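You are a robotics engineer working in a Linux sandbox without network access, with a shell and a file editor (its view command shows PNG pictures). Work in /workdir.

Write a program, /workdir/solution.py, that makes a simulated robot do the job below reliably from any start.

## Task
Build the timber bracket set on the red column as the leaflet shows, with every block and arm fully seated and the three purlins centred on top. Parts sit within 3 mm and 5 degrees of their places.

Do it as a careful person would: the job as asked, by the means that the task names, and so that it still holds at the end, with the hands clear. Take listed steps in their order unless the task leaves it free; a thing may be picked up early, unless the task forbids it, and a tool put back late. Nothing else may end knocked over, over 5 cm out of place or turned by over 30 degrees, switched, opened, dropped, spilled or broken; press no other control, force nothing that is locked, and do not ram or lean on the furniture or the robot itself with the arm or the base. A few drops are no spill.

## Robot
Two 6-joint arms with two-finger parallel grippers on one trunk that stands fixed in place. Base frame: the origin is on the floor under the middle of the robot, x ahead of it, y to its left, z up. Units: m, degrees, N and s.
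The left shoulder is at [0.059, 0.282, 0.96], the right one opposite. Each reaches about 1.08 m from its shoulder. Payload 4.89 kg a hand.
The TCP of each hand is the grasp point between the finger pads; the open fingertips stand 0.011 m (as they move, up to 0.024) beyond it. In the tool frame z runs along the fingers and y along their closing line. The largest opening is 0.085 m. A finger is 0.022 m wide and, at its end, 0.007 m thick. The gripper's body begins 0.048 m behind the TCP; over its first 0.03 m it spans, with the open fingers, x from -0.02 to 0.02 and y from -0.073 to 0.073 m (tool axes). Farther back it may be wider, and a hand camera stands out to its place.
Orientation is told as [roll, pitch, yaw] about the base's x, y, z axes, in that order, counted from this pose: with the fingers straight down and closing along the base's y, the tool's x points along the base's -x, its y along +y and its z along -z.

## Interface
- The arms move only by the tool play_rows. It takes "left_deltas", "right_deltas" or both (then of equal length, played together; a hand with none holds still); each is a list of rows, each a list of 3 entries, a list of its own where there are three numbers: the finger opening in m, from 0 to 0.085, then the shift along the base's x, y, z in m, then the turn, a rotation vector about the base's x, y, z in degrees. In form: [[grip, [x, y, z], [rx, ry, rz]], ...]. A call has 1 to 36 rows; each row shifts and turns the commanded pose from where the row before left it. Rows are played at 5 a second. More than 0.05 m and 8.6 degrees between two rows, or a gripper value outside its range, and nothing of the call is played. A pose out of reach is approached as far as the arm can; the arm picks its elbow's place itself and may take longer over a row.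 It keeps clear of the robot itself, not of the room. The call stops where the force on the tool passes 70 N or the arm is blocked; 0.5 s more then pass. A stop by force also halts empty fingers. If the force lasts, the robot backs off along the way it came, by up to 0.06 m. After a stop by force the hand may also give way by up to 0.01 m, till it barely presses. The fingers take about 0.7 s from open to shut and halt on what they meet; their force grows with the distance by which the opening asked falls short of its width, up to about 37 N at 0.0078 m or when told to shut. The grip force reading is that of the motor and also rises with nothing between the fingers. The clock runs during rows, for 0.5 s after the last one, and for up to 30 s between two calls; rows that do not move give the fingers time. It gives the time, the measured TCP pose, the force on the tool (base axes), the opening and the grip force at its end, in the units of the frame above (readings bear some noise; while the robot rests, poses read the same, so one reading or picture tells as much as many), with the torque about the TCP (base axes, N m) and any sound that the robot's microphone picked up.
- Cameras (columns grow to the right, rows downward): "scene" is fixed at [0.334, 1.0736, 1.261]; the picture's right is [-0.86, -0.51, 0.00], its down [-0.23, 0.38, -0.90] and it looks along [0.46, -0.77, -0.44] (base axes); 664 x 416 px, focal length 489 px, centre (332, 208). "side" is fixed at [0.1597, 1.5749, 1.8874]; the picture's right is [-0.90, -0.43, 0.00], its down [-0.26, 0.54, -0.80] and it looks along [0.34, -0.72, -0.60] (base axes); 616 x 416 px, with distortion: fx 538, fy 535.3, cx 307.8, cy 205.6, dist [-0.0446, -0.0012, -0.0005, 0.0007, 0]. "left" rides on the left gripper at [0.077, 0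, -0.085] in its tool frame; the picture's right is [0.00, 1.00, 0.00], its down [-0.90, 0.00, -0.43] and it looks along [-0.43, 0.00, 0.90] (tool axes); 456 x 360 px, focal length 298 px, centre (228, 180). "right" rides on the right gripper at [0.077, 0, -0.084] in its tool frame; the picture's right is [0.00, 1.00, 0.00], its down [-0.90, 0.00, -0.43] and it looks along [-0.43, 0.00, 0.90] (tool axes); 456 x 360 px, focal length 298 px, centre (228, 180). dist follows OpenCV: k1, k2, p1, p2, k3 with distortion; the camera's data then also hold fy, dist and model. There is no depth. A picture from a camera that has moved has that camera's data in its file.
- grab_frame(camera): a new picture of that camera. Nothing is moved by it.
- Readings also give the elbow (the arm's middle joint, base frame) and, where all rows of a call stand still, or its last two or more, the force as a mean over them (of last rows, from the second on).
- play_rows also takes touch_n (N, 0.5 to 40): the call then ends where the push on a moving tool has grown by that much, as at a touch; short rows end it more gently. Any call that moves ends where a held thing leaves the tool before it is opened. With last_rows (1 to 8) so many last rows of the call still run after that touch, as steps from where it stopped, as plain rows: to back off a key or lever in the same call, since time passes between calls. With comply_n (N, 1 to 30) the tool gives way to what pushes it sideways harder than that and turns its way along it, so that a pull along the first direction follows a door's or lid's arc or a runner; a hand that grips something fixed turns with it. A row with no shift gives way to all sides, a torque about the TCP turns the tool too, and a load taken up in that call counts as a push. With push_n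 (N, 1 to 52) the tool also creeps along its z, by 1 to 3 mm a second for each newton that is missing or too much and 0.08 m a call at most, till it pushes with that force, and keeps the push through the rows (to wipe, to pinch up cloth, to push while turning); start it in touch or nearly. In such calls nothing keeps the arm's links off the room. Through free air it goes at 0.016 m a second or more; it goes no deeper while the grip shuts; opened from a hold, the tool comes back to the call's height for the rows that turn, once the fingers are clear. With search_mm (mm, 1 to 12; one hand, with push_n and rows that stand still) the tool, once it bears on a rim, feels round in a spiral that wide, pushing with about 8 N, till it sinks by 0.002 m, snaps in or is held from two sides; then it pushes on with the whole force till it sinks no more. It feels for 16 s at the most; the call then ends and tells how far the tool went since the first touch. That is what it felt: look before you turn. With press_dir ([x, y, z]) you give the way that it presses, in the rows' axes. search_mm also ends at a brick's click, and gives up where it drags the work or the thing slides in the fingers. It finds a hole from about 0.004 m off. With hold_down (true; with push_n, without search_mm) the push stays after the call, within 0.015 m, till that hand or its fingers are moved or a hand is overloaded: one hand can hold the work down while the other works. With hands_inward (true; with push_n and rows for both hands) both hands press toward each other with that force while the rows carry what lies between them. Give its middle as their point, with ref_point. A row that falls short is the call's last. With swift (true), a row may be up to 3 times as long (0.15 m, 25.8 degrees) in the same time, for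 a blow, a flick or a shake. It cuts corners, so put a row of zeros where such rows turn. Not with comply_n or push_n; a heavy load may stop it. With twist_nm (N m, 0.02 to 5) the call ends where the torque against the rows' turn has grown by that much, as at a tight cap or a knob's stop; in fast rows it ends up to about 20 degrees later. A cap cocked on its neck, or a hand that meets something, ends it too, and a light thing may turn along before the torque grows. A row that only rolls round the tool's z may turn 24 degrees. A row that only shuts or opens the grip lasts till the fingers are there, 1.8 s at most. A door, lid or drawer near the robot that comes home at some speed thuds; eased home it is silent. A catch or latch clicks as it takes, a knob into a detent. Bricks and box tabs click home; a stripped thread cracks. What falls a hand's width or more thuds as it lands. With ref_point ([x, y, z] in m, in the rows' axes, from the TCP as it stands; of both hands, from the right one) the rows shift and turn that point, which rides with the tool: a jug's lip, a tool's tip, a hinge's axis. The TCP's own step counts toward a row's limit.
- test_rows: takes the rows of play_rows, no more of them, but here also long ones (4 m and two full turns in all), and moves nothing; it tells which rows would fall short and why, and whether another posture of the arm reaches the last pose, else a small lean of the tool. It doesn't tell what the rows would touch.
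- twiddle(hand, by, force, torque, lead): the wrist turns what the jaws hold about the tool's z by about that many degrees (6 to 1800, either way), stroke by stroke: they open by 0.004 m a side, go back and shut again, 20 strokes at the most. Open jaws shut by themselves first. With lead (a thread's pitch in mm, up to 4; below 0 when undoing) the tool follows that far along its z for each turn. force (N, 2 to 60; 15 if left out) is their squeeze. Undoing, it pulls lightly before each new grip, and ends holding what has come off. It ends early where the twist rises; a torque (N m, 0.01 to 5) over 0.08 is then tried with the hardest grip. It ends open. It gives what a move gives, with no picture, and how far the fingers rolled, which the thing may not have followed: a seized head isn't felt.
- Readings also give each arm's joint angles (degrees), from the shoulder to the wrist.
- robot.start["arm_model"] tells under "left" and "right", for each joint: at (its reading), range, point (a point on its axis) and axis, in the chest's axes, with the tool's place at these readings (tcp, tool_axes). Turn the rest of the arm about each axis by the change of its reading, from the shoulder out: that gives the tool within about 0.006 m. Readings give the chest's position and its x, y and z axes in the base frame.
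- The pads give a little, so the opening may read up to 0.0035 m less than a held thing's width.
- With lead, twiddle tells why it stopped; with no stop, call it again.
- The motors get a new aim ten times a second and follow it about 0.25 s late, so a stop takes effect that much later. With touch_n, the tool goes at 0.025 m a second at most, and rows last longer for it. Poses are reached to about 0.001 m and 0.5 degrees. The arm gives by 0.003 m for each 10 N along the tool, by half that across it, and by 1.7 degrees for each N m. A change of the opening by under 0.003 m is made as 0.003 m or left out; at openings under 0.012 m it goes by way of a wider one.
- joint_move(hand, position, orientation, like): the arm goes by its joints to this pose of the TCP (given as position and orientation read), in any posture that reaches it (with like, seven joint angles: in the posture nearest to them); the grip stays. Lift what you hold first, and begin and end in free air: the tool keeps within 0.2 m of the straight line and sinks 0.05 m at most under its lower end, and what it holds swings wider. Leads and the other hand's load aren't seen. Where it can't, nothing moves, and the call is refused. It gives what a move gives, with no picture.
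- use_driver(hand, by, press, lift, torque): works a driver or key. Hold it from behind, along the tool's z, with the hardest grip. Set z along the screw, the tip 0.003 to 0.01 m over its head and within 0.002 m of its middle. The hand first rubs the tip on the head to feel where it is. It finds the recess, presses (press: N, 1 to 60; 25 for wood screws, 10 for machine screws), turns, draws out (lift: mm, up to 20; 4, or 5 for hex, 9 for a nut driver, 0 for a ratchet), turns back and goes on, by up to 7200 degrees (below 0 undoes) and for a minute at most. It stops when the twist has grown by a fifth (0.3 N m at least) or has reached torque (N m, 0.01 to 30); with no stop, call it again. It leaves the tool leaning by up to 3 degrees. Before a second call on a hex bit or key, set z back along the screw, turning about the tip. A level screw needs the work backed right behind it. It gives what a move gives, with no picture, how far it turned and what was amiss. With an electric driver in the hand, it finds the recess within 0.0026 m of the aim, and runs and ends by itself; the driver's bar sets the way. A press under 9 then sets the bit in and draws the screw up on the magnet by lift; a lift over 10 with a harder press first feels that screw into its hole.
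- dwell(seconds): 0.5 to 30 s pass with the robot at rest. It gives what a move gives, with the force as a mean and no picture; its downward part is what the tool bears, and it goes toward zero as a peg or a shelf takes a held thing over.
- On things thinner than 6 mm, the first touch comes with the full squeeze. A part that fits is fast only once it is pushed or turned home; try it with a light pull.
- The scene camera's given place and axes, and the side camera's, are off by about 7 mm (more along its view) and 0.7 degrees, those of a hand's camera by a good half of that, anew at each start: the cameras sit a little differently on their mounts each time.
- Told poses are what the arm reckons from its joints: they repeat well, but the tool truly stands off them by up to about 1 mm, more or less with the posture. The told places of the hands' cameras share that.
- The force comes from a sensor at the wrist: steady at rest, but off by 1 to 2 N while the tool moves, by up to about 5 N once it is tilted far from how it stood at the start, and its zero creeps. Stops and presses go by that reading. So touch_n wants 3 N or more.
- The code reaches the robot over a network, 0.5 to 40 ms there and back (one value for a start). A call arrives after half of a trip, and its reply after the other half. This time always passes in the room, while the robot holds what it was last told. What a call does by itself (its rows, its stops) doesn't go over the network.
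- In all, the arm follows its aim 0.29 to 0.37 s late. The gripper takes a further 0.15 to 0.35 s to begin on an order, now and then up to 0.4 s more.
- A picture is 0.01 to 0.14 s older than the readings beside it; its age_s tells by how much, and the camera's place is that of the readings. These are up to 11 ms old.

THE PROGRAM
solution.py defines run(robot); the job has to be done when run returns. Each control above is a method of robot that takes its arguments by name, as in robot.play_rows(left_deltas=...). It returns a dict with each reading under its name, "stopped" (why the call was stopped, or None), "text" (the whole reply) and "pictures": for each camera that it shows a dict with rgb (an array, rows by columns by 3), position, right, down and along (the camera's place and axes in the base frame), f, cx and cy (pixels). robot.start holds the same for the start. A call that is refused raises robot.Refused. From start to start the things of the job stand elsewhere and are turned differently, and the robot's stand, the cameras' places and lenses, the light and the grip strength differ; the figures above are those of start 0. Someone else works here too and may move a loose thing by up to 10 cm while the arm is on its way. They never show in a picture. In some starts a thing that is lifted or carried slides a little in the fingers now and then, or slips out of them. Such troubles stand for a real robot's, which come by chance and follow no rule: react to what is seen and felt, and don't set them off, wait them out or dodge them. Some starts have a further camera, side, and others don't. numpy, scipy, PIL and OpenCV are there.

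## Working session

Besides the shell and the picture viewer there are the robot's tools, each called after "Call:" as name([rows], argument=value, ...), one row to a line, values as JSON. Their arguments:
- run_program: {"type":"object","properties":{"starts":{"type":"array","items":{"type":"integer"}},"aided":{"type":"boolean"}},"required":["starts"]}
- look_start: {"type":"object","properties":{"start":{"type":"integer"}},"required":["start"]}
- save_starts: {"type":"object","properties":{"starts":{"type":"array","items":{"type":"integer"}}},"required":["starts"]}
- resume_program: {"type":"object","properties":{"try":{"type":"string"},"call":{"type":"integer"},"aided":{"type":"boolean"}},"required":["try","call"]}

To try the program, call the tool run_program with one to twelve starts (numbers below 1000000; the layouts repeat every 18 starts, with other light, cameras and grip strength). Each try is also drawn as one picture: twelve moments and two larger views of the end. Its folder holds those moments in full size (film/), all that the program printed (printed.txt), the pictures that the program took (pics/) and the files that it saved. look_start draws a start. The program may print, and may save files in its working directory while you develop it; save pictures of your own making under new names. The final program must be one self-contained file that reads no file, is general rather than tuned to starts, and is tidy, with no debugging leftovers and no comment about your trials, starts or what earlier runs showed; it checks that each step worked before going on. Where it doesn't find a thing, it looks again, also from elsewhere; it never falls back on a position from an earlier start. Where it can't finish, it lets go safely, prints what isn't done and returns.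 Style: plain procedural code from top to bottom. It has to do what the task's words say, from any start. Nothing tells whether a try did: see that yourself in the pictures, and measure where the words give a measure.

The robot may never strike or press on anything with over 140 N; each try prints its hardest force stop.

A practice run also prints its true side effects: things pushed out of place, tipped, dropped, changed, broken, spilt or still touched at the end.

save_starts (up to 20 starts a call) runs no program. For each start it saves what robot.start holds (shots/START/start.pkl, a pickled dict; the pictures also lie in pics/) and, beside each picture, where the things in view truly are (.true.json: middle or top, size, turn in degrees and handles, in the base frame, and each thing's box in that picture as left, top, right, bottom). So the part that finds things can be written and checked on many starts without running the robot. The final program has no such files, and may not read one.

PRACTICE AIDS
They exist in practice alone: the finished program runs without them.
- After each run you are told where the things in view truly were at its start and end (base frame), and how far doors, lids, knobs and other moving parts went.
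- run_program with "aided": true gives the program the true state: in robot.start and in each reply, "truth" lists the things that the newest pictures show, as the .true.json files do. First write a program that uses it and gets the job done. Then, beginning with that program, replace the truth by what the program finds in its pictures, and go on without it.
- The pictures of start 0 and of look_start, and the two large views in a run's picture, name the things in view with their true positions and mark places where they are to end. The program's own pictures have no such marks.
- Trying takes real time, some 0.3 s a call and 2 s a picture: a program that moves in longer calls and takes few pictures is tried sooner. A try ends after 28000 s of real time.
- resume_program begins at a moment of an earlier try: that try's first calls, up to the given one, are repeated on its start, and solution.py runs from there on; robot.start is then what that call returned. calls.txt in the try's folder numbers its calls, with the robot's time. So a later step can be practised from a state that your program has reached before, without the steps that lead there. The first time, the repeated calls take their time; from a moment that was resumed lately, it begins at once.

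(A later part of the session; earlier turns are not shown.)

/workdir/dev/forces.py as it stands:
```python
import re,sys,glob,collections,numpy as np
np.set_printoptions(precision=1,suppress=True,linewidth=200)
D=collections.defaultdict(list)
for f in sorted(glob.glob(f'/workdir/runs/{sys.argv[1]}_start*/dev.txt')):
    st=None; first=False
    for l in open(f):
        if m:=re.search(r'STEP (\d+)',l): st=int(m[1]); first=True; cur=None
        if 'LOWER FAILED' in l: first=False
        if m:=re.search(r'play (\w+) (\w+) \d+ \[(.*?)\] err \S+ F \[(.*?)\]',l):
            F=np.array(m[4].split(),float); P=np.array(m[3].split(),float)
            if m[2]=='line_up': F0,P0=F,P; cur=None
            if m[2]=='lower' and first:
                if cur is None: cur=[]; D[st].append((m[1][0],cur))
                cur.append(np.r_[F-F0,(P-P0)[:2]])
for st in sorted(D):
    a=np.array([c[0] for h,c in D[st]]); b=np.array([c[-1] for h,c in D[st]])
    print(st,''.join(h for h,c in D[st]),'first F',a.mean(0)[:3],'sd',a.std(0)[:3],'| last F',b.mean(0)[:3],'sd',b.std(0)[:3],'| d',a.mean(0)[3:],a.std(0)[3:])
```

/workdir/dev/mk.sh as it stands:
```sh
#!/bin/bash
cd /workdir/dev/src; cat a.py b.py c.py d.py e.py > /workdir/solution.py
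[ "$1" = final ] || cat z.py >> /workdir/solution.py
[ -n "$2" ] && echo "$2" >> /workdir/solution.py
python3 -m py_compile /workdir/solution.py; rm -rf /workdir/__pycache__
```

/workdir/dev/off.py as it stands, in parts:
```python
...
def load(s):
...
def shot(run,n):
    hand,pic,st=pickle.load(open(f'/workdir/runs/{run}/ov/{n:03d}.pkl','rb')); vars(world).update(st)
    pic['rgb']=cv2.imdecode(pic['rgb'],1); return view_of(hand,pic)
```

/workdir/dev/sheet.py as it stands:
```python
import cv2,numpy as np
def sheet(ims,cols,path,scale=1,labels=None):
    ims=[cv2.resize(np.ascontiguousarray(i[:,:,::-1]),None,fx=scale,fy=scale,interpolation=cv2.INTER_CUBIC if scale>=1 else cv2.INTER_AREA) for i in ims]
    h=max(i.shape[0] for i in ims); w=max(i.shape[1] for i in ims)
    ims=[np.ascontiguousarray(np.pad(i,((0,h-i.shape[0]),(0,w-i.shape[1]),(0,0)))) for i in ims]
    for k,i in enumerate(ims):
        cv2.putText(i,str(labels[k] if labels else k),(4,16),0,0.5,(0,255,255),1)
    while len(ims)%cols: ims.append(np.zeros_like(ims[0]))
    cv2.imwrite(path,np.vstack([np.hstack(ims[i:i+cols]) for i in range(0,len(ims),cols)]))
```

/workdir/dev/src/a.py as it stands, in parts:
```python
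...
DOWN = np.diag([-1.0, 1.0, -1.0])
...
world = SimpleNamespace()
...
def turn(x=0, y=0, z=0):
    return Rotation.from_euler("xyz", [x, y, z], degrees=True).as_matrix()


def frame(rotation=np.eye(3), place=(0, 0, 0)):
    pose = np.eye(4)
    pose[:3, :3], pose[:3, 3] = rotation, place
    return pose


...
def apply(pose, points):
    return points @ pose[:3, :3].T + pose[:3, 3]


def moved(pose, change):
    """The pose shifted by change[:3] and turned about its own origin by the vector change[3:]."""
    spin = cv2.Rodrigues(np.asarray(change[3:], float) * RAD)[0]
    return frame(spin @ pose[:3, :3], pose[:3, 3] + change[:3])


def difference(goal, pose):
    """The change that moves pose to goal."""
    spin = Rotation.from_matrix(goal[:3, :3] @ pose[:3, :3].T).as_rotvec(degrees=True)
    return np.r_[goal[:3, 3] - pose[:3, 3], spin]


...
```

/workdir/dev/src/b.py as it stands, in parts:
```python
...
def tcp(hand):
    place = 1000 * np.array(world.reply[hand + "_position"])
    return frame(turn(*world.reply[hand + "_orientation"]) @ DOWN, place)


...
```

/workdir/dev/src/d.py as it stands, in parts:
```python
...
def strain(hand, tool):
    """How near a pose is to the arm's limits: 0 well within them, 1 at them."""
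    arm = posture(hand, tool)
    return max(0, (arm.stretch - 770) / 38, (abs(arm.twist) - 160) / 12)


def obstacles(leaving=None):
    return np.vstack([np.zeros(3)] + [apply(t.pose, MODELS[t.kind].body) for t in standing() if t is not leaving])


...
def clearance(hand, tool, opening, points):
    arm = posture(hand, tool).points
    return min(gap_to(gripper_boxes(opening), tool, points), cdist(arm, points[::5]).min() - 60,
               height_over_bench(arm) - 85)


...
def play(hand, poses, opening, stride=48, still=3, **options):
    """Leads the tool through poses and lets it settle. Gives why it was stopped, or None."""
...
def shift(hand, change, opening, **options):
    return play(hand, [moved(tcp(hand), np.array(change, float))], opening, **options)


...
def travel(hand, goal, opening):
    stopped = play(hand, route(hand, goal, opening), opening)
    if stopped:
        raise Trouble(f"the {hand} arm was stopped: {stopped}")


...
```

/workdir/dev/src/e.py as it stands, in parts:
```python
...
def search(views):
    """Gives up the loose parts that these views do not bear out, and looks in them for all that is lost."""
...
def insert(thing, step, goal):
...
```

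View /workdir/start0/pics/000_scene.png

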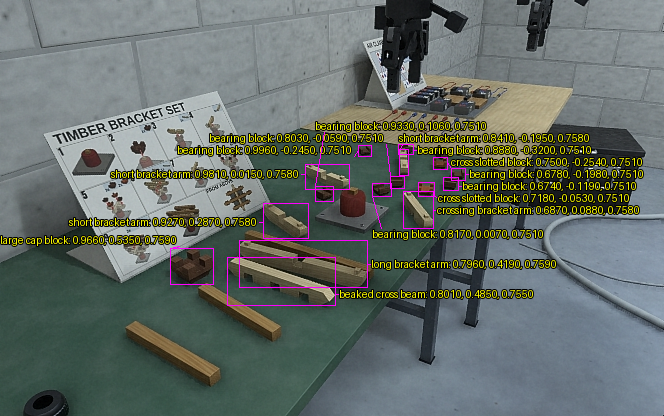

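```bash
cd /workdir; export OMP_NUM_THREADS=1; python3 dev/forces.py 015; for s in 0 1 2 3 4 5 6 7 8 9 10 11; do echo -n "start $s: "; awk '/STEP/{st=$4} /LOWER FAILED/{printf "%s ", st}' runs/015_start$s/dev.txt; echo; done
```

```text
0 llllllllllll first F [ 0.  -0.2  0.3] sd [0.3 0.4 0.3] | last F [ 0.1 -0.1  0.2] sd [0.4 0.2 0.5] | d [-0.  -0.1] [0.1 0.2]
1 lrllllrllrll first F [0.3 0.2 0.1] sd [0.4 0.5 0.4] | last F [ 0.3 -0.   0.4] sd [0.4 0.4 0.7] | d [ 0.  -0.1] [0.2 0.1]
2 rlrlrrrlrllrl first F [ 0.1 -0.   0.1] sd [0.3 0.4 0.3] | last F [ 0.  -0.1  0.5] sd [0.2 0.4 0.6] | d [0.1 0. ] [0.2 0.1]
3 lrlrllllrllr first F [0.1 0.3 0.3] sd [0.2 0.6 0.6] | last F [-0.1  0.1  0.3] sd [0.3 0.5 0.4] | d [0. 0.] [0.1 0.2]
4 lrrrlllrllrr first F [-0. -0.  0.] sd [0.5 0.5 0.5] | last F [ 0.1 -0.   0.1] sd [0.4 0.7 0.5] | d [ 0.1 -0. ] [0.1 0.2]
5 lllrrrrlllrllrrllr first F [-0.1 -0.1  0. ] sd [2.6 0.4 3.7] | last F [-0.2 -0.1 -0.1] sd [2.6 0.5 3.6] | d [0.1 0. ] [0.2 0.2]
6 rrrrrlrrlrr first F [-0.   0.   0.2] sd [0.4 0.4 0.2] | last F [0.1 0.2 0.3] sd [0.4 0.3 0.5] | d [-0.  0.] [0.2 0.2]
7 lllrlllllll first F [-0.2  0.1  0.1] sd [0.5 0.4 0.3] | last F [-0.2  0.   0.3] sd [0.3 0.5 0.5] | d [ 0.1 -0. ] [0.2 0.2]
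8 rrlrrllrlll first F [-0.1  0.1  0.1] sd [0.3 0.3 0.3] | last F [-0.1  0.   0.4] sd [0.3 0.3 0.5] | d [ 0. -0.] [0.1 0.2]
9 lllllllllll first F [-0.   0.   0.2] sd [0.3 0.3 0.3] | last F [-0.1 -0.1  0.5] sd [0.2 0.3 0.5] | d [ 0.1 -0.1] [0.2 0.1]
10 lllllllllllr first F [ 0.1 -0.1  0.1] sd [0.4 0.4 0.4] | last F [ 0.3 -0.1  0.8] sd [0.7 0.5 0.9] | d [-0.  -0.1] [0.2 0.2]
11 lllrrllllll first F [-0.2  0.2  0.3] sd [0.2 0.3 0.3] | last F [0.2 0.5 0.6] sd [0.3 0.8 0.8] | d [ 0.1 -0. ] [0.1 0.1]
12 llllrrrlrll first F [0.  0.  0.1] sd [0.4 0.3 0.6] | last F [-0.1  0.   0.1] sd [0.4 0.4 0.4] | d [0.  0.1] [0.2 0.1]
13 lrrrrrrrrlr first F [-0.2 -0.   0.4] sd [0.6 0.3 0.4] | last F [-0.  -0.5  0.8] sd [0.6 0.8 0.7] | d [ 0.1 -0.1] [0.3 0.2]
14 rrlrrrlrrrr first F [0.1 0.  0.3] sd [0.4 0.3 0.5] | last F [0.2 0.2 0.4] sd [0.4 0.3 0.5] | d [-0. -0.] [0.2 0.1]
15 lrrrllllrrr first F [-0.1  0.5  0.8] sd [0.4 0.7 1. ] | last F [-0.1  0.3  0.7] sd [0.6 1.1 1.2] | d [0.1 0.1] [0.2 0.2]
16 rrrlrrrrrrrr first F [ 0.2 -0.3  0.7] sd [0.4 0.4 0.9] | last F [ 0.1 -0.7  1.2] sd [0.4 1.  1.4] | d [-0.1 -0. ] [0.2 0.1]
17 lllllllllll first F [ 0.   0.1 -0. ] sd [0.3 0.4 0.4] | last F [0.2 0.2 0.6] sd [0.3 0.5 0.9] | d [0.1 0. ] [0.3 0.2]
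18 lllllllllll first F [-0.1 -0.   0. ] sd [0.3 0.5 0.2] | last F [-0.1  0.   0.4] sd [0.2 0.4 0.9] | d [ 0.1 -0.1] [0.2 0.2]
19 lrllllllllll first F [0.1 0.1 0.3] sd [0.1 0.3 0.4] | last F [-0.1  0.1  0.4] sd [0.3 0.3 0.6] | d [ 0.1 -0.1] [0.2 0.1]
start 0: 2 5 5 5 5 5 5 5 5 5 5 5 5 15 
start 1: 
start 2: 
start 3: 5 5 5 5 5 5 5 5 5 16 
start 4: 5 5 
start 5: 5 5 
start 6: 5 5 15 15 
start 7: 
start 8: 5 5 5 5 5 5 5 
start 9: 2 2 2 2 2 10 10 10 10 10 10 10 
start 10: 3 
start 11: 
```

```bash
cd /workdir; awk '/STEP 5 /{p=1} /STEP 6 /{p=0} p' runs/015_start3/dev.txt | grep -v "     " | cut -c1-200 | head -90
```

```text
[232 371] STEP 5 ('cross slotted block', 62, 0, 114, 0, 7)
[232 371] PICK advance cross slotted block [749.22  39.35 739.76] left t18 o4 h7 c1.7 open 54
[233 378] play left pick 25 [754.   30.6 810.7] err 1.2 F [ 0.  -0.1 -0.9] w 54.2 
[234 378] look 96 pick sway [-0.23 -0.15 -0.17 -0.03  0.07  0.07]
[235 380] play left pick 1 [754.5  29.9 803.6] err 0.2 F [ 0.2 -0.1 -0.7] w 54.2 
[236 382] play left pick 1 [754.4  30.1 767.6] err 0.4 F [-0.1 -0.6 -0.3] w 54.2 
[237 384] play left grip 1 [754.4  30.2 767.7] err 0.1 F [-0.4 -0.4 -0.3] w 38.1 
[238 386] play left pick 1 [754.9  29.8 809.9] err 0.5 F [ 0.3 -0.2 -1.5] w 38.1 
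[239 393] play left bring 27 [832.6 170.5 922. ] err 0.5 F [ 0.1 -0.4  0.8] w 38.1 
[240 393] look 97 insert sway [ 0.32 -0.01 -0.05 -0.02  0.19  0.06]
[240 393]    held [-0.29  0.2  -0.46] -0.5 off seat [ 0.96  0.34 40.17  0.34  0.27  0.48] sag 0.13
[241 395] play left line_up 3 [831.3 169.9 891.4] err 0.4 F [-0.1 -0.1  0.8] w 38.1 
[242 395] look 98 line_up sway [ 0.35  0.04  0.1  -0.02  0.23  0.03]
[242 395]    held [-0.28  0.22 -0.38] -0.4 off seat [-0.22 -0.49  9.77 -0.14  0.09  0.11] sag 0.13
[243 397] play left line_up 3 [831.8 170.1 891.8] err 0.3 F [-0.1 -0.3  1. ] w 38.1 
[244 397] look 99 line_up sway [ 0.4   0.07  0.13 -0.01  0.2   0.03]
[244 397]    held [-0.28  0.24 -0.33] -0.3 off seat [ 0.4  -0.27 10.19 -0.18 -0.25 -0.3 ] sag 0.13
[245 399] play left line_up 3 [831.3 170.7 891.9] err 0.4 F [ 0.1 -0.4  0.8] w 38.1 
[246 399] look 100 line_up sway [ 0.41  0.09  0.05 -0.01  0.21 -0.02]
[246 399]    held [-0.27  0.23 -0.27] -0.3 off seat [-0.15  0.6  10.12  0.26  0.12  0.23] sag 0.13
[247 401] play left line_up 3 [831.2 169.9 891.7] err 0.5 F [0.1 0.  1.2] w 38.1 
[248 401] look 101 line_up sway [ 0.39  0.01 -0.07  0.    0.21 -0.  ]
[248 401]    held [-0.27  0.24 -0.25] -0.2 off seat [-0.17 -0.41  9.85 -0.06 -0.17 -0.17] sag 0.14
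[249 403] play left line_up 3 [831.6 170.4 891.6] err 0.3 F [ 0.  -0.2  0.7] w 38.1 
[250 403] look 102 line_up sway [ 0.4  -0.   -0.04 -0.02  0.22  0.02]
[250 403]    held [-0.26  0.23 -0.22] -0.2 off seat [ 0.26  0.12  9.77 -0.   -0.08  0.1 ] sag 0.14
[251 405] play left line_up 3 [831.2 169.8 892. ] err 0.5 F [-0.3 -0.3  0.9] w 38.1 
[252 405] look 103 line_up sway [ 0.36  0.    0.   -0.04  0.22 -0.01]
[252 405]    held [-0.26  0.23 -0.2 ] -0.2 off seat [-0.42 -0.44 10.21  0.06  0.39 -0.1 ] sag 0.14
[253 407] play left line_up 3 [831.5 170.5 891.4] err 0.5 F [ 0.  -0.7  0.8] w 38.1 
[254 407] look 104 line_up sway [ 0.21 -0.03  0.2  -0.02  0.2   0.02]
[254 407]    held [-0.25  0.21 -0.18] -0.2 off seat [ 0.01  0.14  9.85 -0.14 -0.21 -0.2 ] sag 0.14
[255 409] play left line_up 3 [831.8 170.7 892.3] err 0.8 F [0.2 0.1 1. ] w 38.1 
[256 409] look 105 line_up sway [ 0.37 -0.25  0.02 -0.04  0.19  0.03]
[256 409]    held [-0.23  0.2  -0.16] -0.2 off seat [ 0.38  0.16 10.56 -0.08  0.14  0.18] sag 0.15
[257 411] play left line_up 3 [831.1 170.4 891.8] err 0.5 F [-0.2 -0.1  1.2] w 38.1 
[258 411] look 106 line_up sway [ 0.07  0.09 -0.04 -0.01  0.2   0.06]
[258 411]    held [-0.23  0.18 -0.14] -0.1 off seat [-0.53  0.22  9.99 -0.07 -0.14 -0.1 ] sag 0.15
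[259 413] play left line_up 3 [831.5 169.8 891.2] err 0.6 F [0.1 0.  0.8] w 38.1 
[260 413] look 107 line_up sway [0.17 0.25 0.06 0.01 0.19 0.06]
[260 413]    held [-0.23  0.17 -0.13] -0.1 off seat [-0.11 -0.2   9.5  -0.06  0.12  0.2 ] sag 0.15
[261 415] play left line_up 3 [831.9 169.9 891.7] err 0.3 F [-0.3  0.1  0.9] w 38.1 
[262 415] look 108 line_up sway [0.21 0.26 0.09 0.01 0.19 0.05]
[262 415]    held [-0.22  0.16 -0.11] -0.1 off seat [ 0.38  0.02  9.99  0.12 -0.08 -0.15] sag 0.16
[263 417] play left line_up 3 [831.2 170.4 892.1] err 0.5 F [-0.1 -0.7  0.9] w 38.1 
[264 417] look 109 line_up sway [ 0.2  -0.07  0.1  -0.    0.21  0.05]
[264 417]    held [-0.23  0.17 -0.1 ] -0.1 off seat [-0.28  0.17 10.39  0.1  -0.16 -0.11] sag 0.16
[265 419] play left line_up 3 [831.7 170.4 891.4] err 0.5 F [-0.3  0.   0.8] w 38.1 
[266 419] look 110 line_up sway [ 0.3  -0.04  0.06 -0.    0.18  0.05]
[266 419]    held [-0.89  0.53 -1.68] -1.7 off seat [ 0.16  0.63  9.14  1.48  0.05 -0.07] sag 0.16
[267 421] play left line_up 3 [831.5 169.7 892. ] err 0.8 F [-0.5 -0.6  1. ] w 38.1 
[268 421] look 111 line_up sway [0.07 0.01 0.07 0.   0.17 0.04]
[268 421]    held [-0.85  0.47 -1.67] -1.7 off seat [-0.13 -0.78 10.07 -0.03 -0.1   0.35] sag 0.16
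[269 423] play left line_up 3 [831.5 170.5 892.3] err 0.3 F [-0.2  0.   1. ] w 38.1 
[270 423] look 112 line_up sway [ 0.11 -0.02  0.03 -0.03  0.17  0.05]
[270 423]    held [-0.83  0.45 -1.63] -1.6 off seat [-0.06  0.08 10.32  0.1  -0.31 -0.09] sag 0.17
[271 425] play left lower 1 [831.7 170.7 886.9] err 0.4 F [ 1.  -0.2  2.6] w 38.1 
[272 425] look 113 lower sway [ 0.28 -0.08  0.01 -0.02  0.17  0.05]
[272 425]    held [-0.8   0.43 -1.59] -1.6 off seat [ 0.48  0.23  4.95 -0.03 -0.41  0.11] sag 0.20
[273 427] play left lower 1 [832.5 170.6 885.3] err 2.7 F [ 0.8 -0.1  2. ] w 38.1 stopped in row 5 (left hand): the force on the tool changed by as much as was asked; the commanded pose now lies on th
[274 427] look 114 lower sway [ 0.35  0.01 -0.01 -0.03  0.16  0.06]
[274 427]    held [-0.78  0.4  -1.57] -1.6 off seat [ 1.45  0.39  3.37 -0.16 -0.14  0.5 ] sag 0.18
[274 427] LOWER FAILED
[275 430] play left insert 1 [832.3 170.4 921.9] err 0.2 F [-0.5 -0.3  0.3] w 38.1 
[276 430] look 115 insert sway [ 0.2   0.03 -0.07 -0.    0.19  0.07]
[276 430]    held [-0.78  0.4  -1.58] -1.6 off seat [ 1.1  -0.12 39.91 -0.12 -0.1  -0.03] sag 0.41
[277 432] play left line_up 3 [831.3 170.4 891.9] err 0.2 F [ 0.1 -0.2  0.9] w 38.1 
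[278 432] look 116 line_up sway [ 0.38  0.26 -0.02  0.03  0.17  0.03]
[278 432]    held [-0.78  0.38 -1.57] -1.6 off seat [ 0.21  0.13  9.95  0.    0.07 -0.21] sag 0.42
[279 434] play left line_up 3 [830.9 170.  892.5] err 0.5 F [0.  0.  1.2] w 38.1 
[280 434] look 117 line_up sway [ 0.15  0.07  0.03 -0.01  0.2   0.03]
[280 434]    held [-0.77  0.35 -1.58] -1.6 off seat [-0.35 -0.24 10.55  0.37  0.11  0.21] sag 0.39
[281 436] play left line_up 3 [831.2 171.  891.5] err 0.6 F [-0.2 -0.2  0.4] w 38.1 
[282 436] look 118 line_up sway [ 0.29 -0.12  0.03 -0.    0.18  0.05]
[282 436]    held [-0.78  0.37 -1.59] -1.6 off seat [ 0.08  0.32  9.64 -0.12 -0.11 -0.13] sag 0.33
[283 438] play left line_up 3 [831.2 170.8 891.6] err 0.4 F [-0.4  0.1  0.9] w 38.1 
[284 438] look 119 line_up sway [ 0.26 -0.14  0.05  0.03  0.17  0.02]
[284 438]    held [-0.78  0.36 -1.6 ] -1.6 off seat [-0.09 -0.07  9.83 -0.37  0.27 -0.11] sag 0.17
[285 440] play left lower 1 [831.6 170.8 886.8] err 0.5 F [0.8 0.  2.3] w 38.1 
[286 440] look 120 lower sway [ 0.29 -0.14  0.04  0.02  0.16  0.01]
[286 440]    held [-0.77  0.35 -1.61] -1.6 off seat [ 0.24  0.18  5.02 -0.36  0.16  0.16] sag 0.20
[287 442] play left lower 1 [832.2 170.6 885.6] err 3.1 F [ 0.8 -0.6  2.7] w 38.1 stopped in row 4 (left hand): the force on the tool changed by as much as was asked; the commanded pose now lies on th
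[288 442] look 121 lower sway [ 0.08 -0.04 -0.14  0.03  0.15  0.02]
[288 442]    held [-0.77  0.33 -1.61] -1.6 off seat [ 0.81  0.35  3.6  -0.16 -0.6   0.5 ] sag 0.10
[288 442] LOWER FAILED
[289 445] play left insert 1 [832.1 170.5 920.9] err 1.1 F [-0.2 -0.1  0.8] w 38.1 
[290 445] look 122 insert sway [ 0.13  0.02 -0.07  0.03  0.15  0.04]
[290 445]    held [-0.77  0.32 -1.62] -1.6 off seat [ 1.25 -0.11 38.98 -0.15 -0.5   0.03] sag 0.68
[291 447] play left line_up 3 [830.9 171.  892.5] err 0.6 F [ 0.  -0.2  0.9] w 38.1 
[292 447] look 123 line_up sway [ 0.3  -0.25  0.07  0.02  0.16 -0.  ]
```

```bash
cd /workdir; cat > dev/jam.py <<'E'
import re,sys,glob,numpy as np
np.set_printoptions(precision=2,suppress=True,linewidth=220,floatmode='fixed',sign=' ')
want=[int(a) for a in sys.argv[2:]]
for f in sorted(glob.glob(f'/workdir/runs/{sys.argv[1]}_start*/dev.txt')):
    st=None; row=None
    for l in open(f):
        if m:=re.search(r'STEP (\d+)',l):
            if row: print(row)
            row=None; st=int(m[1])
        if st not in want: continue
        if m:=re.search(r'PICK.*\] (.*)',l): pk=m[1][:16]
        if m:=re.search(r'play (\w+) (\w+) \d+ \[(.*?)\] err \S+ F \[(.*?)\]',l):
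            F=np.array(m[4].split(),float); last=m[2]
            if m[2]=='line_up':
                F0=F
                if row: print(row)
                row=None
            if m[2]=='lower':
                if row is None: row=f"{f.split('/')[-2][4:]:8s} {st} {pk:16s} pre {off[[0,1,5]]}"
                row+=f" | F{np.round(F-F0,1)}"+('S' if 'stopped' in l else ' ')
        if m:=re.search(r'off seat \[(.*?)\]',l):
            off=np.array(m[1].split(),float)
            if last=='lower': row+=f"{off[:3]}"
        if 'LOWER FAILED' in l: row+=' FAIL'
E
python3 dev/jam.py 015 5
```

```text
start0   5 left t18 o4 h7 c pre [-0.03  0.02  0.14] | F[ 1.10  0.20  0.80] [ 0.21  0.14  4.88] | F[ 0.80 -0.10  1.00]S[ 1.47  0.59  2.48] FAIL
start0   5 left t18 o4 h7 c pre [ 0.02 -0.02 -0.11] | F[ 1.20 -0.20  2.00] [ 0.65  0.49  4.58] | F[ 1.10  0.10  2.10]S[ 1.08  0.53  3.02] FAIL
start0   5 left t18 o4 h7 c pre [ 0.02  0.00  0.20] | F[ 0.60 -0.20  1.20] [ 0.06  0.28  5.18] | F[ 0.40 -0.90  1.70]S[ 0.82  0.46  3.25] FAIL
start0   5 left t18 o4 h7 c pre [ 0.11  0.05 -0.08] | F[ 1.20  0.50  0.90] [ 0.51  0.26  4.46] | F[ 1.00  0.30  1.10]S[ 0.95  0.24  3.40] FAIL
start0   5 left t18 o4 h7 c pre [-0.13  0.04  0.09] | F[ 1.70 -0.50  1.60] [ 0.14  0.48  5.05] | F[ 0.60 -0.70  0.70]S[ 0.81  0.50  3.46] FAIL
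start0   5 left t18 o4 h7 c pre [ 0.17  0.02 -0.11] | F[ 0.90 -0.20  1.20] [ 0.33  0.08  4.95] | F[ 0.50 -0.70  0.80]S[ 1.26  0.48  2.67] FAIL
start0   5 left t18 o4 h7 c pre [-0.08 -0.01 -0.14] | F[ 1.80  0.70  1.60] [ 0.11  0.20  4.73] | F[ 1.40  0.30  1.30]S[ 1.03  0.51  2.64] FAIL
start0   5 left t18 o4 h7 c pre [-0.00  0.14  0.05] | F[ 1.30 -0.40  1.70] [ 0.22  0.31  4.86] | F[ 0.90 -0.60  1.60]S[ 1.23  0.56  2.69] FAIL
start0   5 left t18 o4 h7 c pre [-0.06 -0.05 -0.22] | F[ 0.70  0.70  2.00] [-0.05  0.20  5.01] | F[ 0.30  0.60  1.00]S[ 0.64  0.40  3.09] FAIL
start0   5 left t18 o4 h7 c pre [ 0.10 -0.04  0.03] | F[ 0.50  0.10  0.90] [ 0.11  0.03  5.00] | F[ 0.40  0.30  1.00]S[ 0.89  0.38  3.20] FAIL
start0   5 left t18 o4 h7 c pre [ 0.09 -0.17  0.14] | F[ 0.60 -0.20  1.50] [ 0.29  0.05  4.96] | F[ 0.20 -0.40  1.60]S[ 1.37  0.15  3.07] FAIL
start0   5 left t18 o4 h7 c pre [ 0.08 -0.08 -0.07] | F[ 1.10 -0.20  1.70] [ 0.33  0.17  5.08] | F[ 0.70  0.00  1.50]S[ 1.28  0.33  3.07] FAIL
start0   5 left t18 o4 h7 c pre [-0.14 -0.11  0.03] | F[ 1.80  0.10  2.20] [-0.13 -0.06  5.10] | F[ 3.40 -0.70  4.10] [ 1.07  0.45  2.41]
start1   5 right t18 o4 h7  pre [ 0.19  0.09  0.09] | F[ 1.40  0.50  1.90] [ 0.86  0.01  5.04] | F[ 1.70  0.60  0.60] [-0.05  0.03  0.63]
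start10  5 right t18 o4 h7  pre [-0.08 -0.12  0.15] | F[ 0.50 -0.80  2.10] [ 0.41 -0.15  4.78] | F[-0.40 -0.50  1.00] [ 0.16  0.12 -0.01]
start11  5 right t18 o4 h7  pre [ 0.09 -0.08  0.22] | F[-0.30 -0.20  0.40] [ 0.47 -0.25  4.47] | F[-0.70 -0.40  0.80] [ 0.40 -0.20  0.33]
start2   5 right t18 o4 h7  pre [ 0.03  0.11  0.03] | F[-0.20  0.10 -0.30] [-0.14  0.14  4.24] | F[ 0.30  0.00  0.70] [-0.06  0.22  0.43]
start3   5 left t18 o4 h7 c pre [-0.06  0.08 -0.09] | F[ 1.20 -0.20  1.60] [ 0.48  0.23  4.95] | F[ 1.00 -0.10  1.00]S[ 1.45  0.39  3.37] FAIL
start3   5 left t18 o4 h7 c pre [-0.09 -0.07 -0.11] | F[ 1.20 -0.10  1.40] [ 0.24  0.18  5.02] | F[ 1.20 -0.70  1.80]S[ 0.81  0.35  3.60] FAIL
start3   5 left t18 o4 h7 c pre [-0.03  0.11  0.14] | F[ 1.80  0.20  1.80] [ 0.24  0.37  4.66] | F[ 1.20  0.70  1.30]S[ 0.90  0.51  3.20] FAIL
start3   5 left t18 o4 h7 c pre [ 0.13 -0.11  0.15] | F[ 0.70 -0.50  0.50] [ 0.10 -0.01  5.07] | F[ 0.50  0.00  1.10]S[ 1.09  0.27  3.17] FAIL
start3   5 left t18 o4 h7 c pre [-0.07 -0.07 -0.06] | F[ 1.20  0.10  1.20] [ 0.23  0.04  4.64] | F[-0.50 -0.30  0.10]S[ 0.95 -0.25  2.80] FAIL
start3   5 left t18 o4 h7 c pre [-0.04  0.03 -0.23] | F[ 0.70 -0.50  1.20] [ 0.28 -0.12  4.94] | F[ 0.70 -0.10  1.40]S[ 1.16 -0.43  3.08] FAIL
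start3   5 left t18 o4 h7 c pre [ 0.07 -0.08  0.13] | F[ 1.30 -0.30  1.20] [ 0.33 -0.18  4.86] | F[ 0.90  0.20  0.90]S[ 0.80 -0.39  3.10] FAIL
start3   5 left t18 o4 h7 c pre [-0.10  0.04  0.15] | F[ 0.90  0.40  0.90] [-0.02 -0.07  4.95] | F[ 0.60  0.30  0.70]S[ 0.82 -0.26  3.07] FAIL
start3   5 left t18 o4 h7 c pre [-0.07 -0.01  0.04] | F[ 0.60  0.10  0.70] [ 0.09 -0.03  5.08] | F[ 0.80  0.50  1.10]S[ 1.38 -0.34  2.24] FAIL
start3   5 left t18 o4 h7 c pre [-0.05  0.12 -0.01] | F[ 1.60  0.10  1.90] [ 0.11 -0.11  4.52] | F[ 2.50 -0.10  3.40] [ 1.46 -0.59  1.57]
start4   5 left t18 o4 h7 c pre [ 0.08 -0.09 -0.15] | F[-0.10  0.30  0.70] [ 0.27 -0.01  4.67] | F[-1.00  0.20 -0.30]S[ 1.20 -0.15  2.39] FAIL
start4   5 left t18 o4 h7 c pre [-0.25  0.15 -0.11] | F[ 1.70  0.00  1.20] [ 0.38  0.54  4.63] | F[ 1.50 -0.10  1.60]S[ 1.38  0.61  2.40] FAIL
start4   5 left t18 o4 h7 c pre [-0.07  0.06 -0.26] | F[ 1.60  0.10  0.90] [ 0.39  0.49  4.89] | F[ 3.60  0.20  2.90] [ 1.43  0.44  2.48]
start5   5 right t30 o4 h9  pre [-0.15  0.09 -0.17] | F[ 0.80  0.20  1.00] [ 0.36  0.16  4.69] | F[ 1.00  0.20  1.10]S[ 1.24 -0.02  3.00] FAIL
start5   5 right t30 o4 h9  pre [-0.07 -0.00 -0.01] | F[ 0.80  0.10  0.60] [ 0.27 -0.05  4.72] | F[ 0.60  0.00  0.90]S[ 0.99 -0.14  3.49] FAIL
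start5   5 right t30 o4 h9  pre [-0.00  0.05 -0.11] | F[ 0.50  0.30  1.00] [ 0.18 -0.03  4.79] | F[-0.30 -0.40  0.60] [ 0.09  0.02  0.32]
start6   5 left t18 o4 h7 c pre [-0.21 -0.18 -0.10] | F[ 0.60  0.10  1.00] [ 0.05 -0.06  4.85] | F[ 0.90  0.50  1.20]S[ 1.59  0.52  2.22] FAIL
start6   5 left t18 o4 h7 c pre [-0.17 -0.06 -0.07] | F[ 0.70  0.40  1.60] [-0.07  0.36  4.56] | F[ 0.50  0.20  0.90]S[ 0.90  0.54  2.32] FAIL
start6   5 left t18 o4 h7 c pre [ 0.10  0.17 -0.09] | F[ 1.00 -0.70  1.50] [ 0.20  0.43  4.35] | F[ 2.90 -0.40  3.60] [ 1.09  0.66  2.13]
start7   5 left t18 o4 h7 c pre [ 0.09 -0.19 -0.10] | F[-0.30  0.10  0.10] [ 0.39 -0.19  5.08] | F[-0.20  0.20  0.30] [ 0.62 -0.23  0.84]
start8   5 right t18 o4 h7  pre [ 0.05  0.07  0.15] | F[ 2.30 -0.50  1.70] [ 0.74 -0.12  4.78] | F[ 1.50 -0.20  1.10]S[ 1.48 -0.33  4.05] FAIL
start8   5 right t18 o4 h7  pre [ 0.15  0.04  0.06] | F[ 2.00 -0.30  2.70] [ 0.91 -0.09  5.35] | F[ 1.50  0.30  2.50]S[ 1.84 -0.12  4.36] FAIL
start8   5 right t18 o4 h7  pre [ 0.08  0.06 -0.18] | F[ 1.70  0.30  0.80] [ 0.22 -0.01  5.10] | F[ 1.30 -0.30  0.80]S[ 0.56 -0.11  2.89] FAIL
start8   5 right t18 o4 h7  pre [ 0.11  0.10  0.08] | F[ 1.00  0.30  1.60] [ 0.28  0.03  5.25] | F[ 0.00 -0.50  1.10]S[ 0.51 -0.07  3.15] FAIL
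start8   5 right t18 o4 h7  pre [-0.06  0.05  0.14] | F[ 1.70 -0.50  1.90] [-0.00 -0.16  5.00] | F[ 3.30 -0.10  3.10] [ 0.60 -0.12  2.24]
start8   5 right t18 o4 h7  pre [ 0.08  0.01  0.18] | F[-10.40  -0.80 -14.90]S[ 0.35  0.19  9.49] FAIL
start8   5 right t18 o4 h7  pre [ 0.15  0.01  0.01] | F[-1.70 -1.70 -6.60]S[  0.45   0.09  10.85] FAIL
start8   5 right t18 o4 h7  pre [ 0.16  0.11  0.43] | F[-15.30  -2.90 -39.30]S[  1.92   0.10  11.47] FAIL
start8   5 left t18 o4 h7 c pre [ 0.04  0.03 -0.09] | F[-0.20  0.10  0.00] [-0.09  0.45  4.81] | F[ 0.10  0.20  0.00] [ 0.19  0.12  0.12]
start8   5 left t18 o4 h7 c pre [-0.06 -0.03  0.25] | F[-0.30  0.30 -0.50] [-0.05  0.11  4.40] | F[ 0.30  0.70 -0.40] [ 0.03  0.24  0.55]
start9   5 right t18 o4 h7  pre [ 0.02  0.04  0.22] | F[-0.10 -0.50  0.60] [ 0.12  0.05  4.79] | F[-0.60 -1.00  0.60] [ 0.18  0.14  0.69]
```

```bash
cd /workdir; sed -n 265,278p runs/015_start3/calls.txt | cut -c1-200; ls runs/015_start3 | head -40; cat runs/015_start3/printed.txt; head -c 1200 shots/3/pics/*left*.true.json 2>/dev/null || ls shots/3 shots/3/pics
```

```text
265 419.2 s play_rows
266 419.2 s grab_frame
267 421.2 s play_rows
268 421.2 s grab_frame
269 423.2 s play_rows
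270 423.2 s grab_frame
271 425.2 s play_rows
272 425.2 s grab_frame
273 426.8 s play_rows
274 426.9 s grab_frame
275 430.4 s play_rows
276 430.4 s grab_frame
277 432.4 s play_rows
278 432.4 s grab_frame
calls.txt
dev.txt
film
film.png
ov
pics
printed.txt
solution.py
w0047.pkl
w0080.pkl
w0120.pkl
w0136.pkl
w0173.pkl
w0196.pkl
w0232.pkl
w0344.pkl
w0428.pkl
w0462.pkl
w0504.pkl
w0532.pkl
w0568.pkl
w0604.pkl
w0627.pkl
w0650.pkl
w0690.pkl
w0701.pkl
w0744.pkl
w0770.pkl
w0813.pkl
w0834.pkl
w0864.pkl
wend.pkl
a crossing arm slipped out of the fingers
the cross slotted block does not go in
a bearing block is not where it was
built 20 pictures 392 {'line': 203, 'fail': 10, 'reloc': 8}
{"time_s": 0.0, "things": [{"name": "large cap block", "centre": [0.888, 0.532, 0.759], "size": [0.056, 0.056, 0.039], "yaw": 37.0, "tilt": 0, "foot_top_z": [0.74, 0.779], "box": [321, 300, 368, 346]}, {"name": "short bracket arm", "centre": [0.703, 0.295, 0.758], "size": [0.154, 0.02, 0.037], "yaw": -147.0, "tilt": 0, "foot_top_z": [0.74, 0.777], "box": [164, 188, 236, 274]}, {"name": "crossing bracket arm", "centre": [0.657, 0.103, 0.759], "size": [0.154, 0.02, 0.037], "yaw": -80.0, "tilt": 0, "foot_top_z": [0.74, 0.777], "box": [3, 186, 119, 222]}, {"name": "cross slotted block", "centre": [0.648, -0.179, 0.751], "size": [0.038, 0.038, 0.023], "yaw": -139.0, "tilt": 0, "foot_top_z": [0.74, 0.763]}, {"name": "cross slotted block", "centre": [0.749, 0.039, 0.751], "size": [0.038, 0.038, 0.023], "yaw": -152.0, "tilt": 0, "foot_top_z": [0.74, 0.763], "box": [16, 239, 57, 271]}, {"name": "bearing block", "centre": [0.633, -0.056, 0.751], "size": [0.034, 0.034, 0.023], "yaw": 60.0, "tilt": 0, "foot_top_z": [0.74, 0.763]}, {"name": "bearing block", "centre": [0.67, -0.279, 0.751], "size": [0.034, 0.034, 0.023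], "yaw": -31.0, "tilt": 0, "foot_top_z": [0.74, 0.763]}, {"name": "long brack
```

```bash
cd /workdir; export OMP_NUM_THREADS=1; cat > dev/x1.py <<'E'
import sys; sys.path.insert(0,'/workdir/dev')
from off import *
v=shot('015_start3',112)
print(world.column.pose, tcp('left'), tcp('right'))
c=world.column.pose
spot=apply(c,np.array([40,0,112.]))
for yaw in range(0,180,15):
  for tilt in (-25,-35,-45,35,45,55,65,75):
    for dist in (170,200,240):
        axes=turn(y=tilt,z=yaw-180*(tilt>0))@DOWN
        T=frame(axes,spot-axes@apply(world.arms['right'].eye,np.array([0,0,dist])))
        cam=T@world.arms['right'].eye
        cl=clearance('right',T,85,obstacles())
        if cl>14 and strain('right',T)<1 and cam[2,2]>-0.45: print(yaw,tilt,dist,T[:3,3],cam[:3,2],'cl %.0f'%cl,'%.1f'%strain('right',T))
E
python3 dev/x1.py
```

```text
[[  1.     0.    -0.   769.82]
 [ -0.     1.    -0.   159.8 ]
 [  0.     0.     1.   739.85]
 [  0.     0.     0.     1.  ]] [[ -0.01  -1.     0.   831.5 ]
 [ -0.94   0.01  -0.33 170.5 ]
 [  0.33  -0.    -0.94 892.3 ]
 [  0.     0.     0.     1.  ]] [[  -0.94    0.34   -0.    479.6 ]
 [   0.34    0.94   -0.   -479.1 ]
 [   0.     -0.     -1.   1060.1 ]
 [   0.      0.      0.      1.  ]]Traceback (most recent call last):
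  File "/workdir/dev/x1.py", line 13, in <module>
    cl=clearance('right',T,85,obstacles())
  File "d.py", line 65, in clearance
  File "d.py", line 60, in gap_to
  File "d.py", line 55, in height_over_bench
AttributeError: 'types.SimpleNamespace' object has no attribute 'rise'
```

```bash
cd /workdir; export OMP_NUM_THREADS=1; sed -i "s|^v=shot|vars(world).update(pickle.load(open('/workdir/runs/015_start3/w0232.pkl','rb')))\nv=shot|" dev/x1.py; python3 dev/x1.py
```

```text
[[  1.     0.    -0.   769.82]
 [ -0.     1.    -0.   159.8 ]
 [  0.     0.     1.   739.85]
 [  0.     0.     0.     1.  ]] [[ -0.01  -1.     0.   831.5 ]
 [ -0.94   0.01  -0.33 170.5 ]
 [  0.33  -0.    -0.94 892.3 ]
 [  0.     0.     0.     1.  ]] [[  -0.94    0.34   -0.    479.6 ]
 [   0.34    0.94   -0.   -479.1 ]
 [   0.     -0.     -1.   1060.1 ]
 [   0.      0.      0.      1.  ]]
0 -45 200 [738.23 155.3  910.54] [ 0.94  0.   -0.33] cl 23 0.0
0 -45 240 [700.53 155.19 923.89] [ 0.94  0.   -0.33] cl 30 0.0
15 -45 240 [705.44 127.06 923.89] [ 0.91  0.25 -0.33] cl 30 0.0
30 -45 200 [750.07 120.11 910.54] [ 0.81  0.47 -0.33] cl 16 0.0
30 -45 240 [717.47 101.16 923.89] [ 0.81  0.47 -0.33] cl 30 0.0
45 -45 170 [782.31 126.05 900.53] [ 0.66  0.67 -0.33] cl 18 0.0
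45 -45 240 [735.79  79.25 923.89] [ 0.66  0.67 -0.33] cl 30 0.0
60 -45 170 [791.98 120.08 900.53] [ 0.47  0.82 -0.33] cl 20 0.0
60 -45 200 [777.91  95.55 910.54] [ 0.47  0.82 -0.33] cl 14 0.0
60 -45 240 [759.15  62.83 923.89] [ 0.47  0.82 -0.33] cl 30 0.0
75 -45 170 [802.86 116.81 900.53] [ 0.24  0.91 -0.33] cl 15 0.0
75 -45 240 [785.97  53.02 923.89] [ 0.24  0.91 -0.33] cl 30 0.0
90 -45 240 [814.42  50.49 923.89] [-0.    0.94 -0.33] cl 30 0.0
105 -45 240 [842.55  55.4  923.89] [-0.25  0.91 -0.33] cl 30 0.4
```

```bash
cd /workdir; cat > dev/x2.txt <<'E'
def run(robot):
    vars(world).update(pickle.load(open('/workdir/runs/015_start3/w0232.pkl','rb')))
    vars(world).update(pickle.load(open('/workdir/runs/015_start3/ov/112.pkl','rb'))[2])
    world.robot, world.reply = robot, robot.start
    c=world.column.pose; spot=apply(c,np.array([30,0,112.]))
    axes=turn(y=-45,z=90)@DOWN
    T=frame(axes,spot-axes@apply(world.arms['right'].eye,np.array([0,0,235])))
    travel('right',T,85)
    def rep(tag):
        r=robot.grab_frame(camera='right'); cv2.imwrite('s_%s.png'%tag, r['pictures']['right']['rgb'][...,::-1])
        print(tag, tcp('left')[:3,3], world.reply['left_wrist_force'], [(t['name'][:9],t['centre'],t['tilt'],t['foot_top_z']) for t in r['truth'] if t['name'][:5] in('cross','large') and abs(t['centre'][1]-.16)<.02])
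    rep('00')
    for k,d in enumerate([-2,-1,-1,-1,-1,-1,-1]):
        shift('left',[0,0,d,0,0,0],0); rep('%02d'%(k+1))
E
dev/mk.sh dev "$(cat dev/x2.txt)"
```

```text
(no output)
```

Call:
resume_program(try="015_start3", call=270, aided=true)

```text
start 3: the program ran to its end; ended at 438 s after 16 calls; force stops 0; side effects: bracket block is still touched; bracket cross arm does not stay where it was left; bracket block does not stay where it was left; picture: runs/016_start3/film.png
truly, at the start (base frame, m): large cap block middle [0.888, 0.532, 0.759], turned 37.0 degrees; short bracket arm middle [0.703, 0.295, 0.758], turned -147.0 degrees; crossing bracket arm middle [0.657, 0.103, 0.759], turned -80.0 degrees; cross slotted block middle [0.648, -0.179, 0.751], turned -139.0 degrees; cross slotted block middle [0.749, 0.039, 0.751], turned -152.0 degrees; bearing block middle [0.633, -0.056, 0.751], turned 60.0 degrees; bearing block middle [0.67, -0.279, 0.751], turned -31.0 degrees; long bracket arm middle [0.749, 0.415, 0.759], turned 0.0 degrees; short bracket arm middle [0.883, 0.261, 0.758], turned 122.0 degrees; short bracket arm middle [0.913, 0.072, 0.758], turned -170.0 degrees; beaked cross beam middle [0.773, 0.719, 0.755], turned 9.0 degrees; bearing block middle [0.772, -0.157, 0.751], turned -154.0 degrees; bearing block middle [0.976, -0.161, 0.751], turned -30.0 degrees; bearing block middle [0.801, -0.254, 0.751], turned 107.0 degrees; bearing block middle [0.934, -0.306, 0.751], turned 85.0 degrees; bearing block middle [0.749, -0.068, 0.751], turned 38.0 degrees
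truly, at the end (base frame, m): large cap block middle [0.77, 0.16, 0.819], turned -90.0 degrees; short bracket arm middle [0.769, 0.16, 0.843], turned 90.0 degrees; crossing bracket arm middle [0.77, 0.16, 0.844], turned 0.0 degrees; cross slotted block middle [0.648, -0.179, 0.751], turned -139.0 degrees; cross slotted block middle [0.832, 0.16, 0.869], turned 0.0 degrees; bearing block middle [0.769, 0.097, 0.865], turned -90.0 degrees; bearing block middle [0.67, -0.279, 0.751], turned -31.0 degrees; long bracket arm middle [0.749, 0.415, 0.759], turned 0.0 degrees; short bracket arm middle [0.883, 0.261, 0.758], turned 122.0 degrees; short bracket arm middle [0.913, 0.072, 0.758], turned -170.0 degrees; beaked cross beam middle [0.773, 0.719, 0.755], turned 9.0 degrees; bearing block middle [0.772, -0.157, 0.751], turned -154.0 degrees; bearing block middle [0.976, -0.161, 0.751], turned -30.0 degrees; bearing block middle [0.801, -0.254, 0.751], turned 107.0 degrees; bearing block middle [0.934, -0.306, 0.751], turned 85.0 degrees; bearing block middle [0.77, 0.222, 0.866], turned 90.0 degrees
00 [831.5 171.1 892.3] [0.1, -0.1, 0.4] [('large cap', [0.77, 0.16, 0.82], 0, [0.8, 0.839]), ('crossing ', [0.77, 0.16, 0.842], 0, [0.824, 0.861]), ('cross slo', [0.831, 0.16, 0.876], 0, [0.864, 0.888])]
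01 [831.6 171.1 890.4] [0.1, -0.2, 0.6] [('large cap', [0.77, 0.16, 0.82], 0, [0.8, 0.839]), ('crossing ', [0.77, 0.16, 0.842], 0, [0.824, 0.861]), ('cross slo', [0.831, 0.16, 0.874], 0, [0.862, 0.886])]
02 [831.4 170.9 889. ] [0.1, 0.0, 0.7] [('large cap', [0.77, 0.16, 0.82], 0, [0.8, 0.839]), ('crossing ', [0.77, 0.16, 0.842], 0, [0.824, 0.861]), ('cross slo', [0.831, 0.16, 0.873], 0, [0.861, 0.885])]
03 [831.5 171.  888.1] [0.3, -0.2, 0.9] [('large cap', [0.77, 0.16, 0.82], 0, [0.8, 0.839]), ('crossing ', [0.77, 0.16, 0.842], 0, [0.824, 0.861]), ('cross slo', [0.831, 0.16, 0.872], 0, [0.86, 0.883])]
04 [831.8 170.8 887.6] [0.7, -0.5, 1.5] [('large cap', [0.77, 0.16, 0.819], 0, [0.8, 0.839]), ('crossing ', [0.77, 0.16, 0.843], 0, [0.824, 0.862]), ('cross slo', [0.832, 0.16, 0.871], 0, [0.859, 0.883])]
05 [831.9 171.1 887. ] [1.2, -0.4, 2.2] [('large cap', [0.77, 0.16, 0.819], 0, [0.8, 0.839]), ('crossing ', [0.77, 0.16, 0.843], 1, [0.823, 0.863]), ('cross slo', [0.832, 0.16, 0.871], 0, [0.859, 0.882])]
06 [832.4 171.  886. ] [1.5, -0.5, 2.5] [('large cap', [0.77, 0.16, 0.819], 0, [0.8, 0.839]), ('crossing ', [0.77, 0.16, 0.844], 3, [0.822, 0.866]), ('cross slo', [0.832, 0.16, 0.87], 0, [0.858, 0.881])]
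07 [832.2 170.5 885.1] [2.8, 0.3, 3.8] [('large cap', [0.77, 0.16, 0.819], 0, [0.8, 0.839]), ('crossing ', [0.77, 0.16, 0.844], 3, [0.821, 0.867]), ('cross slo', [0.832, 0.16, 0.869], 1, [0.857, 0.881])]
```

```bash
cd /workdir/runs/016_start3; python3 -c "
import cv2,numpy as np
ims=[cv2.imread('s_%02d.png'%k) for k in (0,3,5,7)]
out=[cv2.resize(np.clip(i[100:260,100:340].astype(float)*1.4,0,255).astype(np.uint8),None,fx=3.5,fy=3.5,interpolation=cv2.INTER_CUBIC) for i in ims]
cv2.imwrite('/workdir/dev/a.png',np.vstack([np.hstack(out[:2]),np.hstack(out[2:])]))"
```

```text
(no output)
```

View /workdir/dev/a.png

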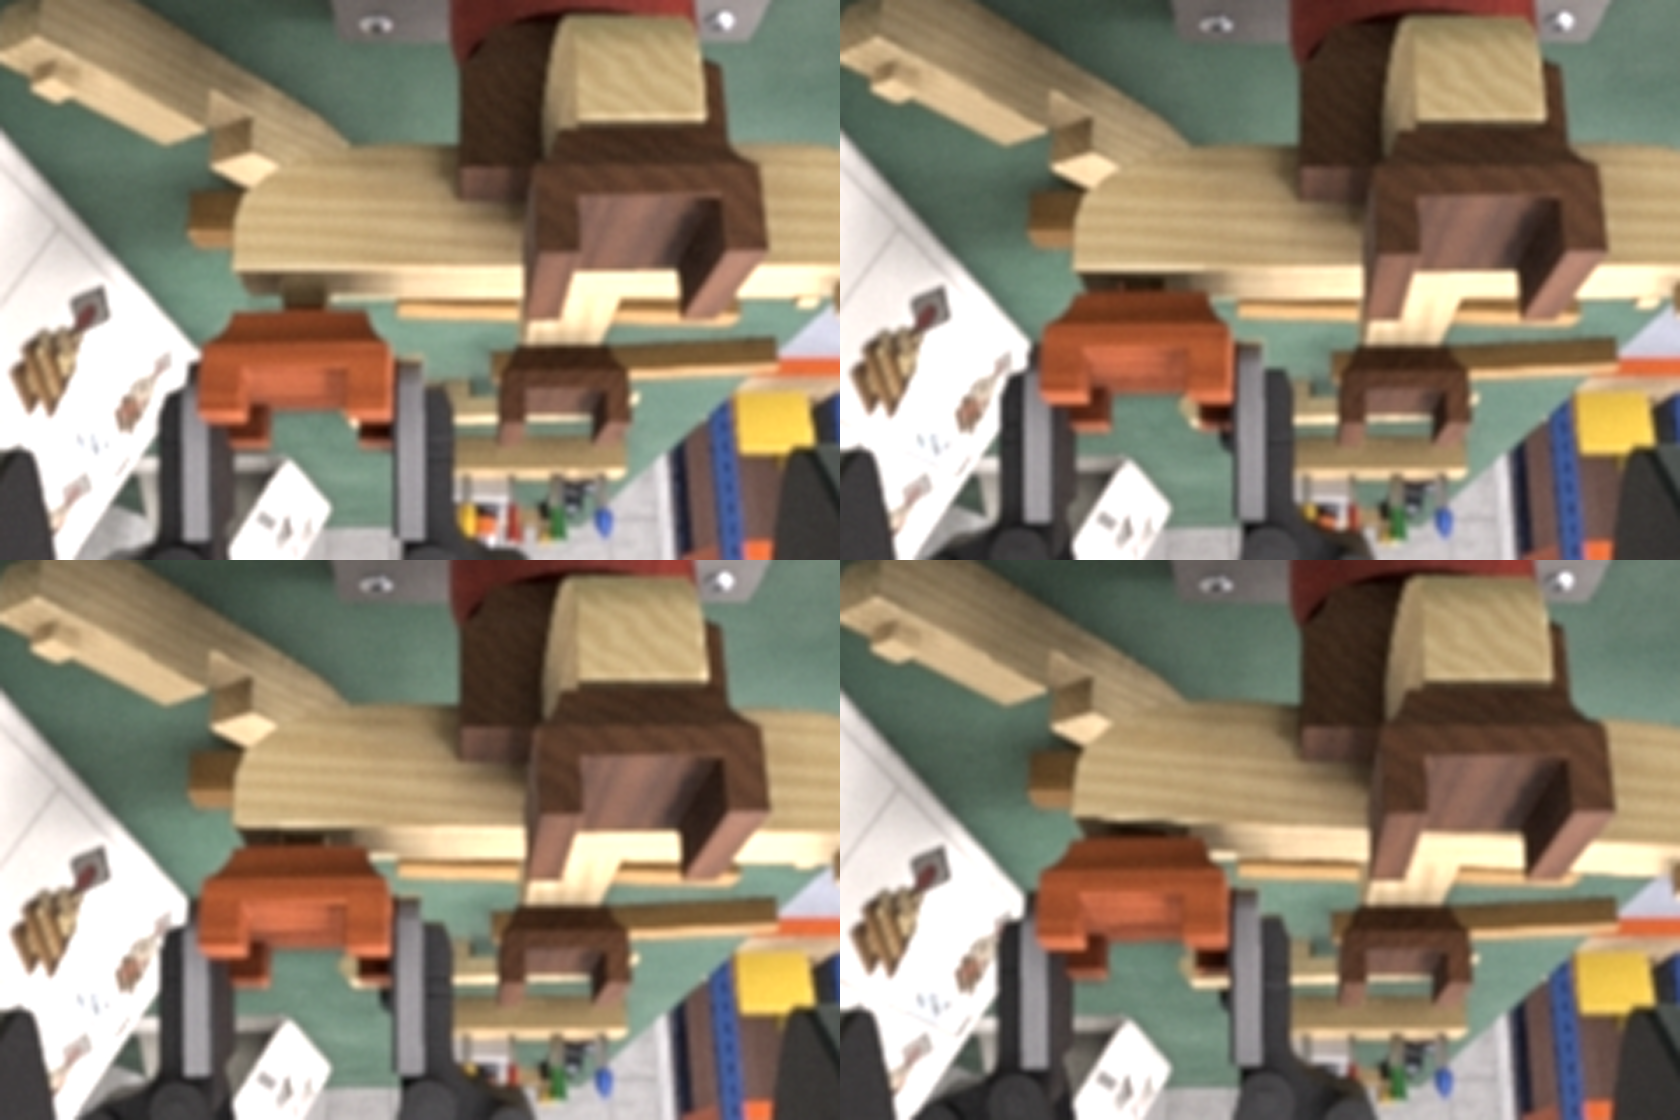

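```bash
cd /workdir; cat > dev/x2.txt <<'E'
def run(robot):
    vars(world).update(pickle.load(open('/workdir/runs/015_start3/w0232.pkl','rb')))
    vars(world).update(pickle.load(open('/workdir/runs/015_start3/ov/112.pkl','rb'))[2])
    world.robot, world.reply = robot, robot.start
    T0=tcp('left')
    def F(): return np.array(world.reply['left_wrist_force'])
    def tr():
        r=robot.grab_frame(camera='left')
        return [(t['name'][:9],t['centre'],t['tilt'],t['yaw']) for t in r['truth'] if t['name'][:5] in('cross',) and abs(t['centre'][1]-.16)<.02]
    for dx,dy in [(0.5,0),(1,0),(1.5,0),(2,0),(2.6,0),(0.8,0.7),(0.8,1.4),(0.8,-0.7),(0.8,-1.4),(0.3,0),(0,0)]:
        goal=moved(T0,np.array([dx,dy,0,0,0,0.]))
        for k in range(12):
            top=moved(goal,np.array([0,0,30,0,0,6.]))
            play('left',[top,top,goal],0)
            if np.abs(difference(goal,tcp('left'))[:2]).max()<0.17: break
        F0=F(); s=f"{dx} {dy} at {difference(tcp('left'),T0)[:3]}"
        for z in (-5,-7,-9.5):
            d=z-(tcp('left')[2,3]-T0[2,3])
            st=shift('left',[0,0,d,0,0,0],0,stride=2,touch_n=4)
            s+=f" | {difference(tcp('left'),T0)[:3].round(1)} F{(F()-F0).round(1)}"+('S' if st else '')
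            if st or (F()-F0)[2]>2.5: break
        print(s); print('      ',tr())
        shift('left',[0,0,12,0,0,0],0,stride=3)
E
dev/mk.sh dev "$(cat dev/x2.txt)"
```

```text
(no output)
```

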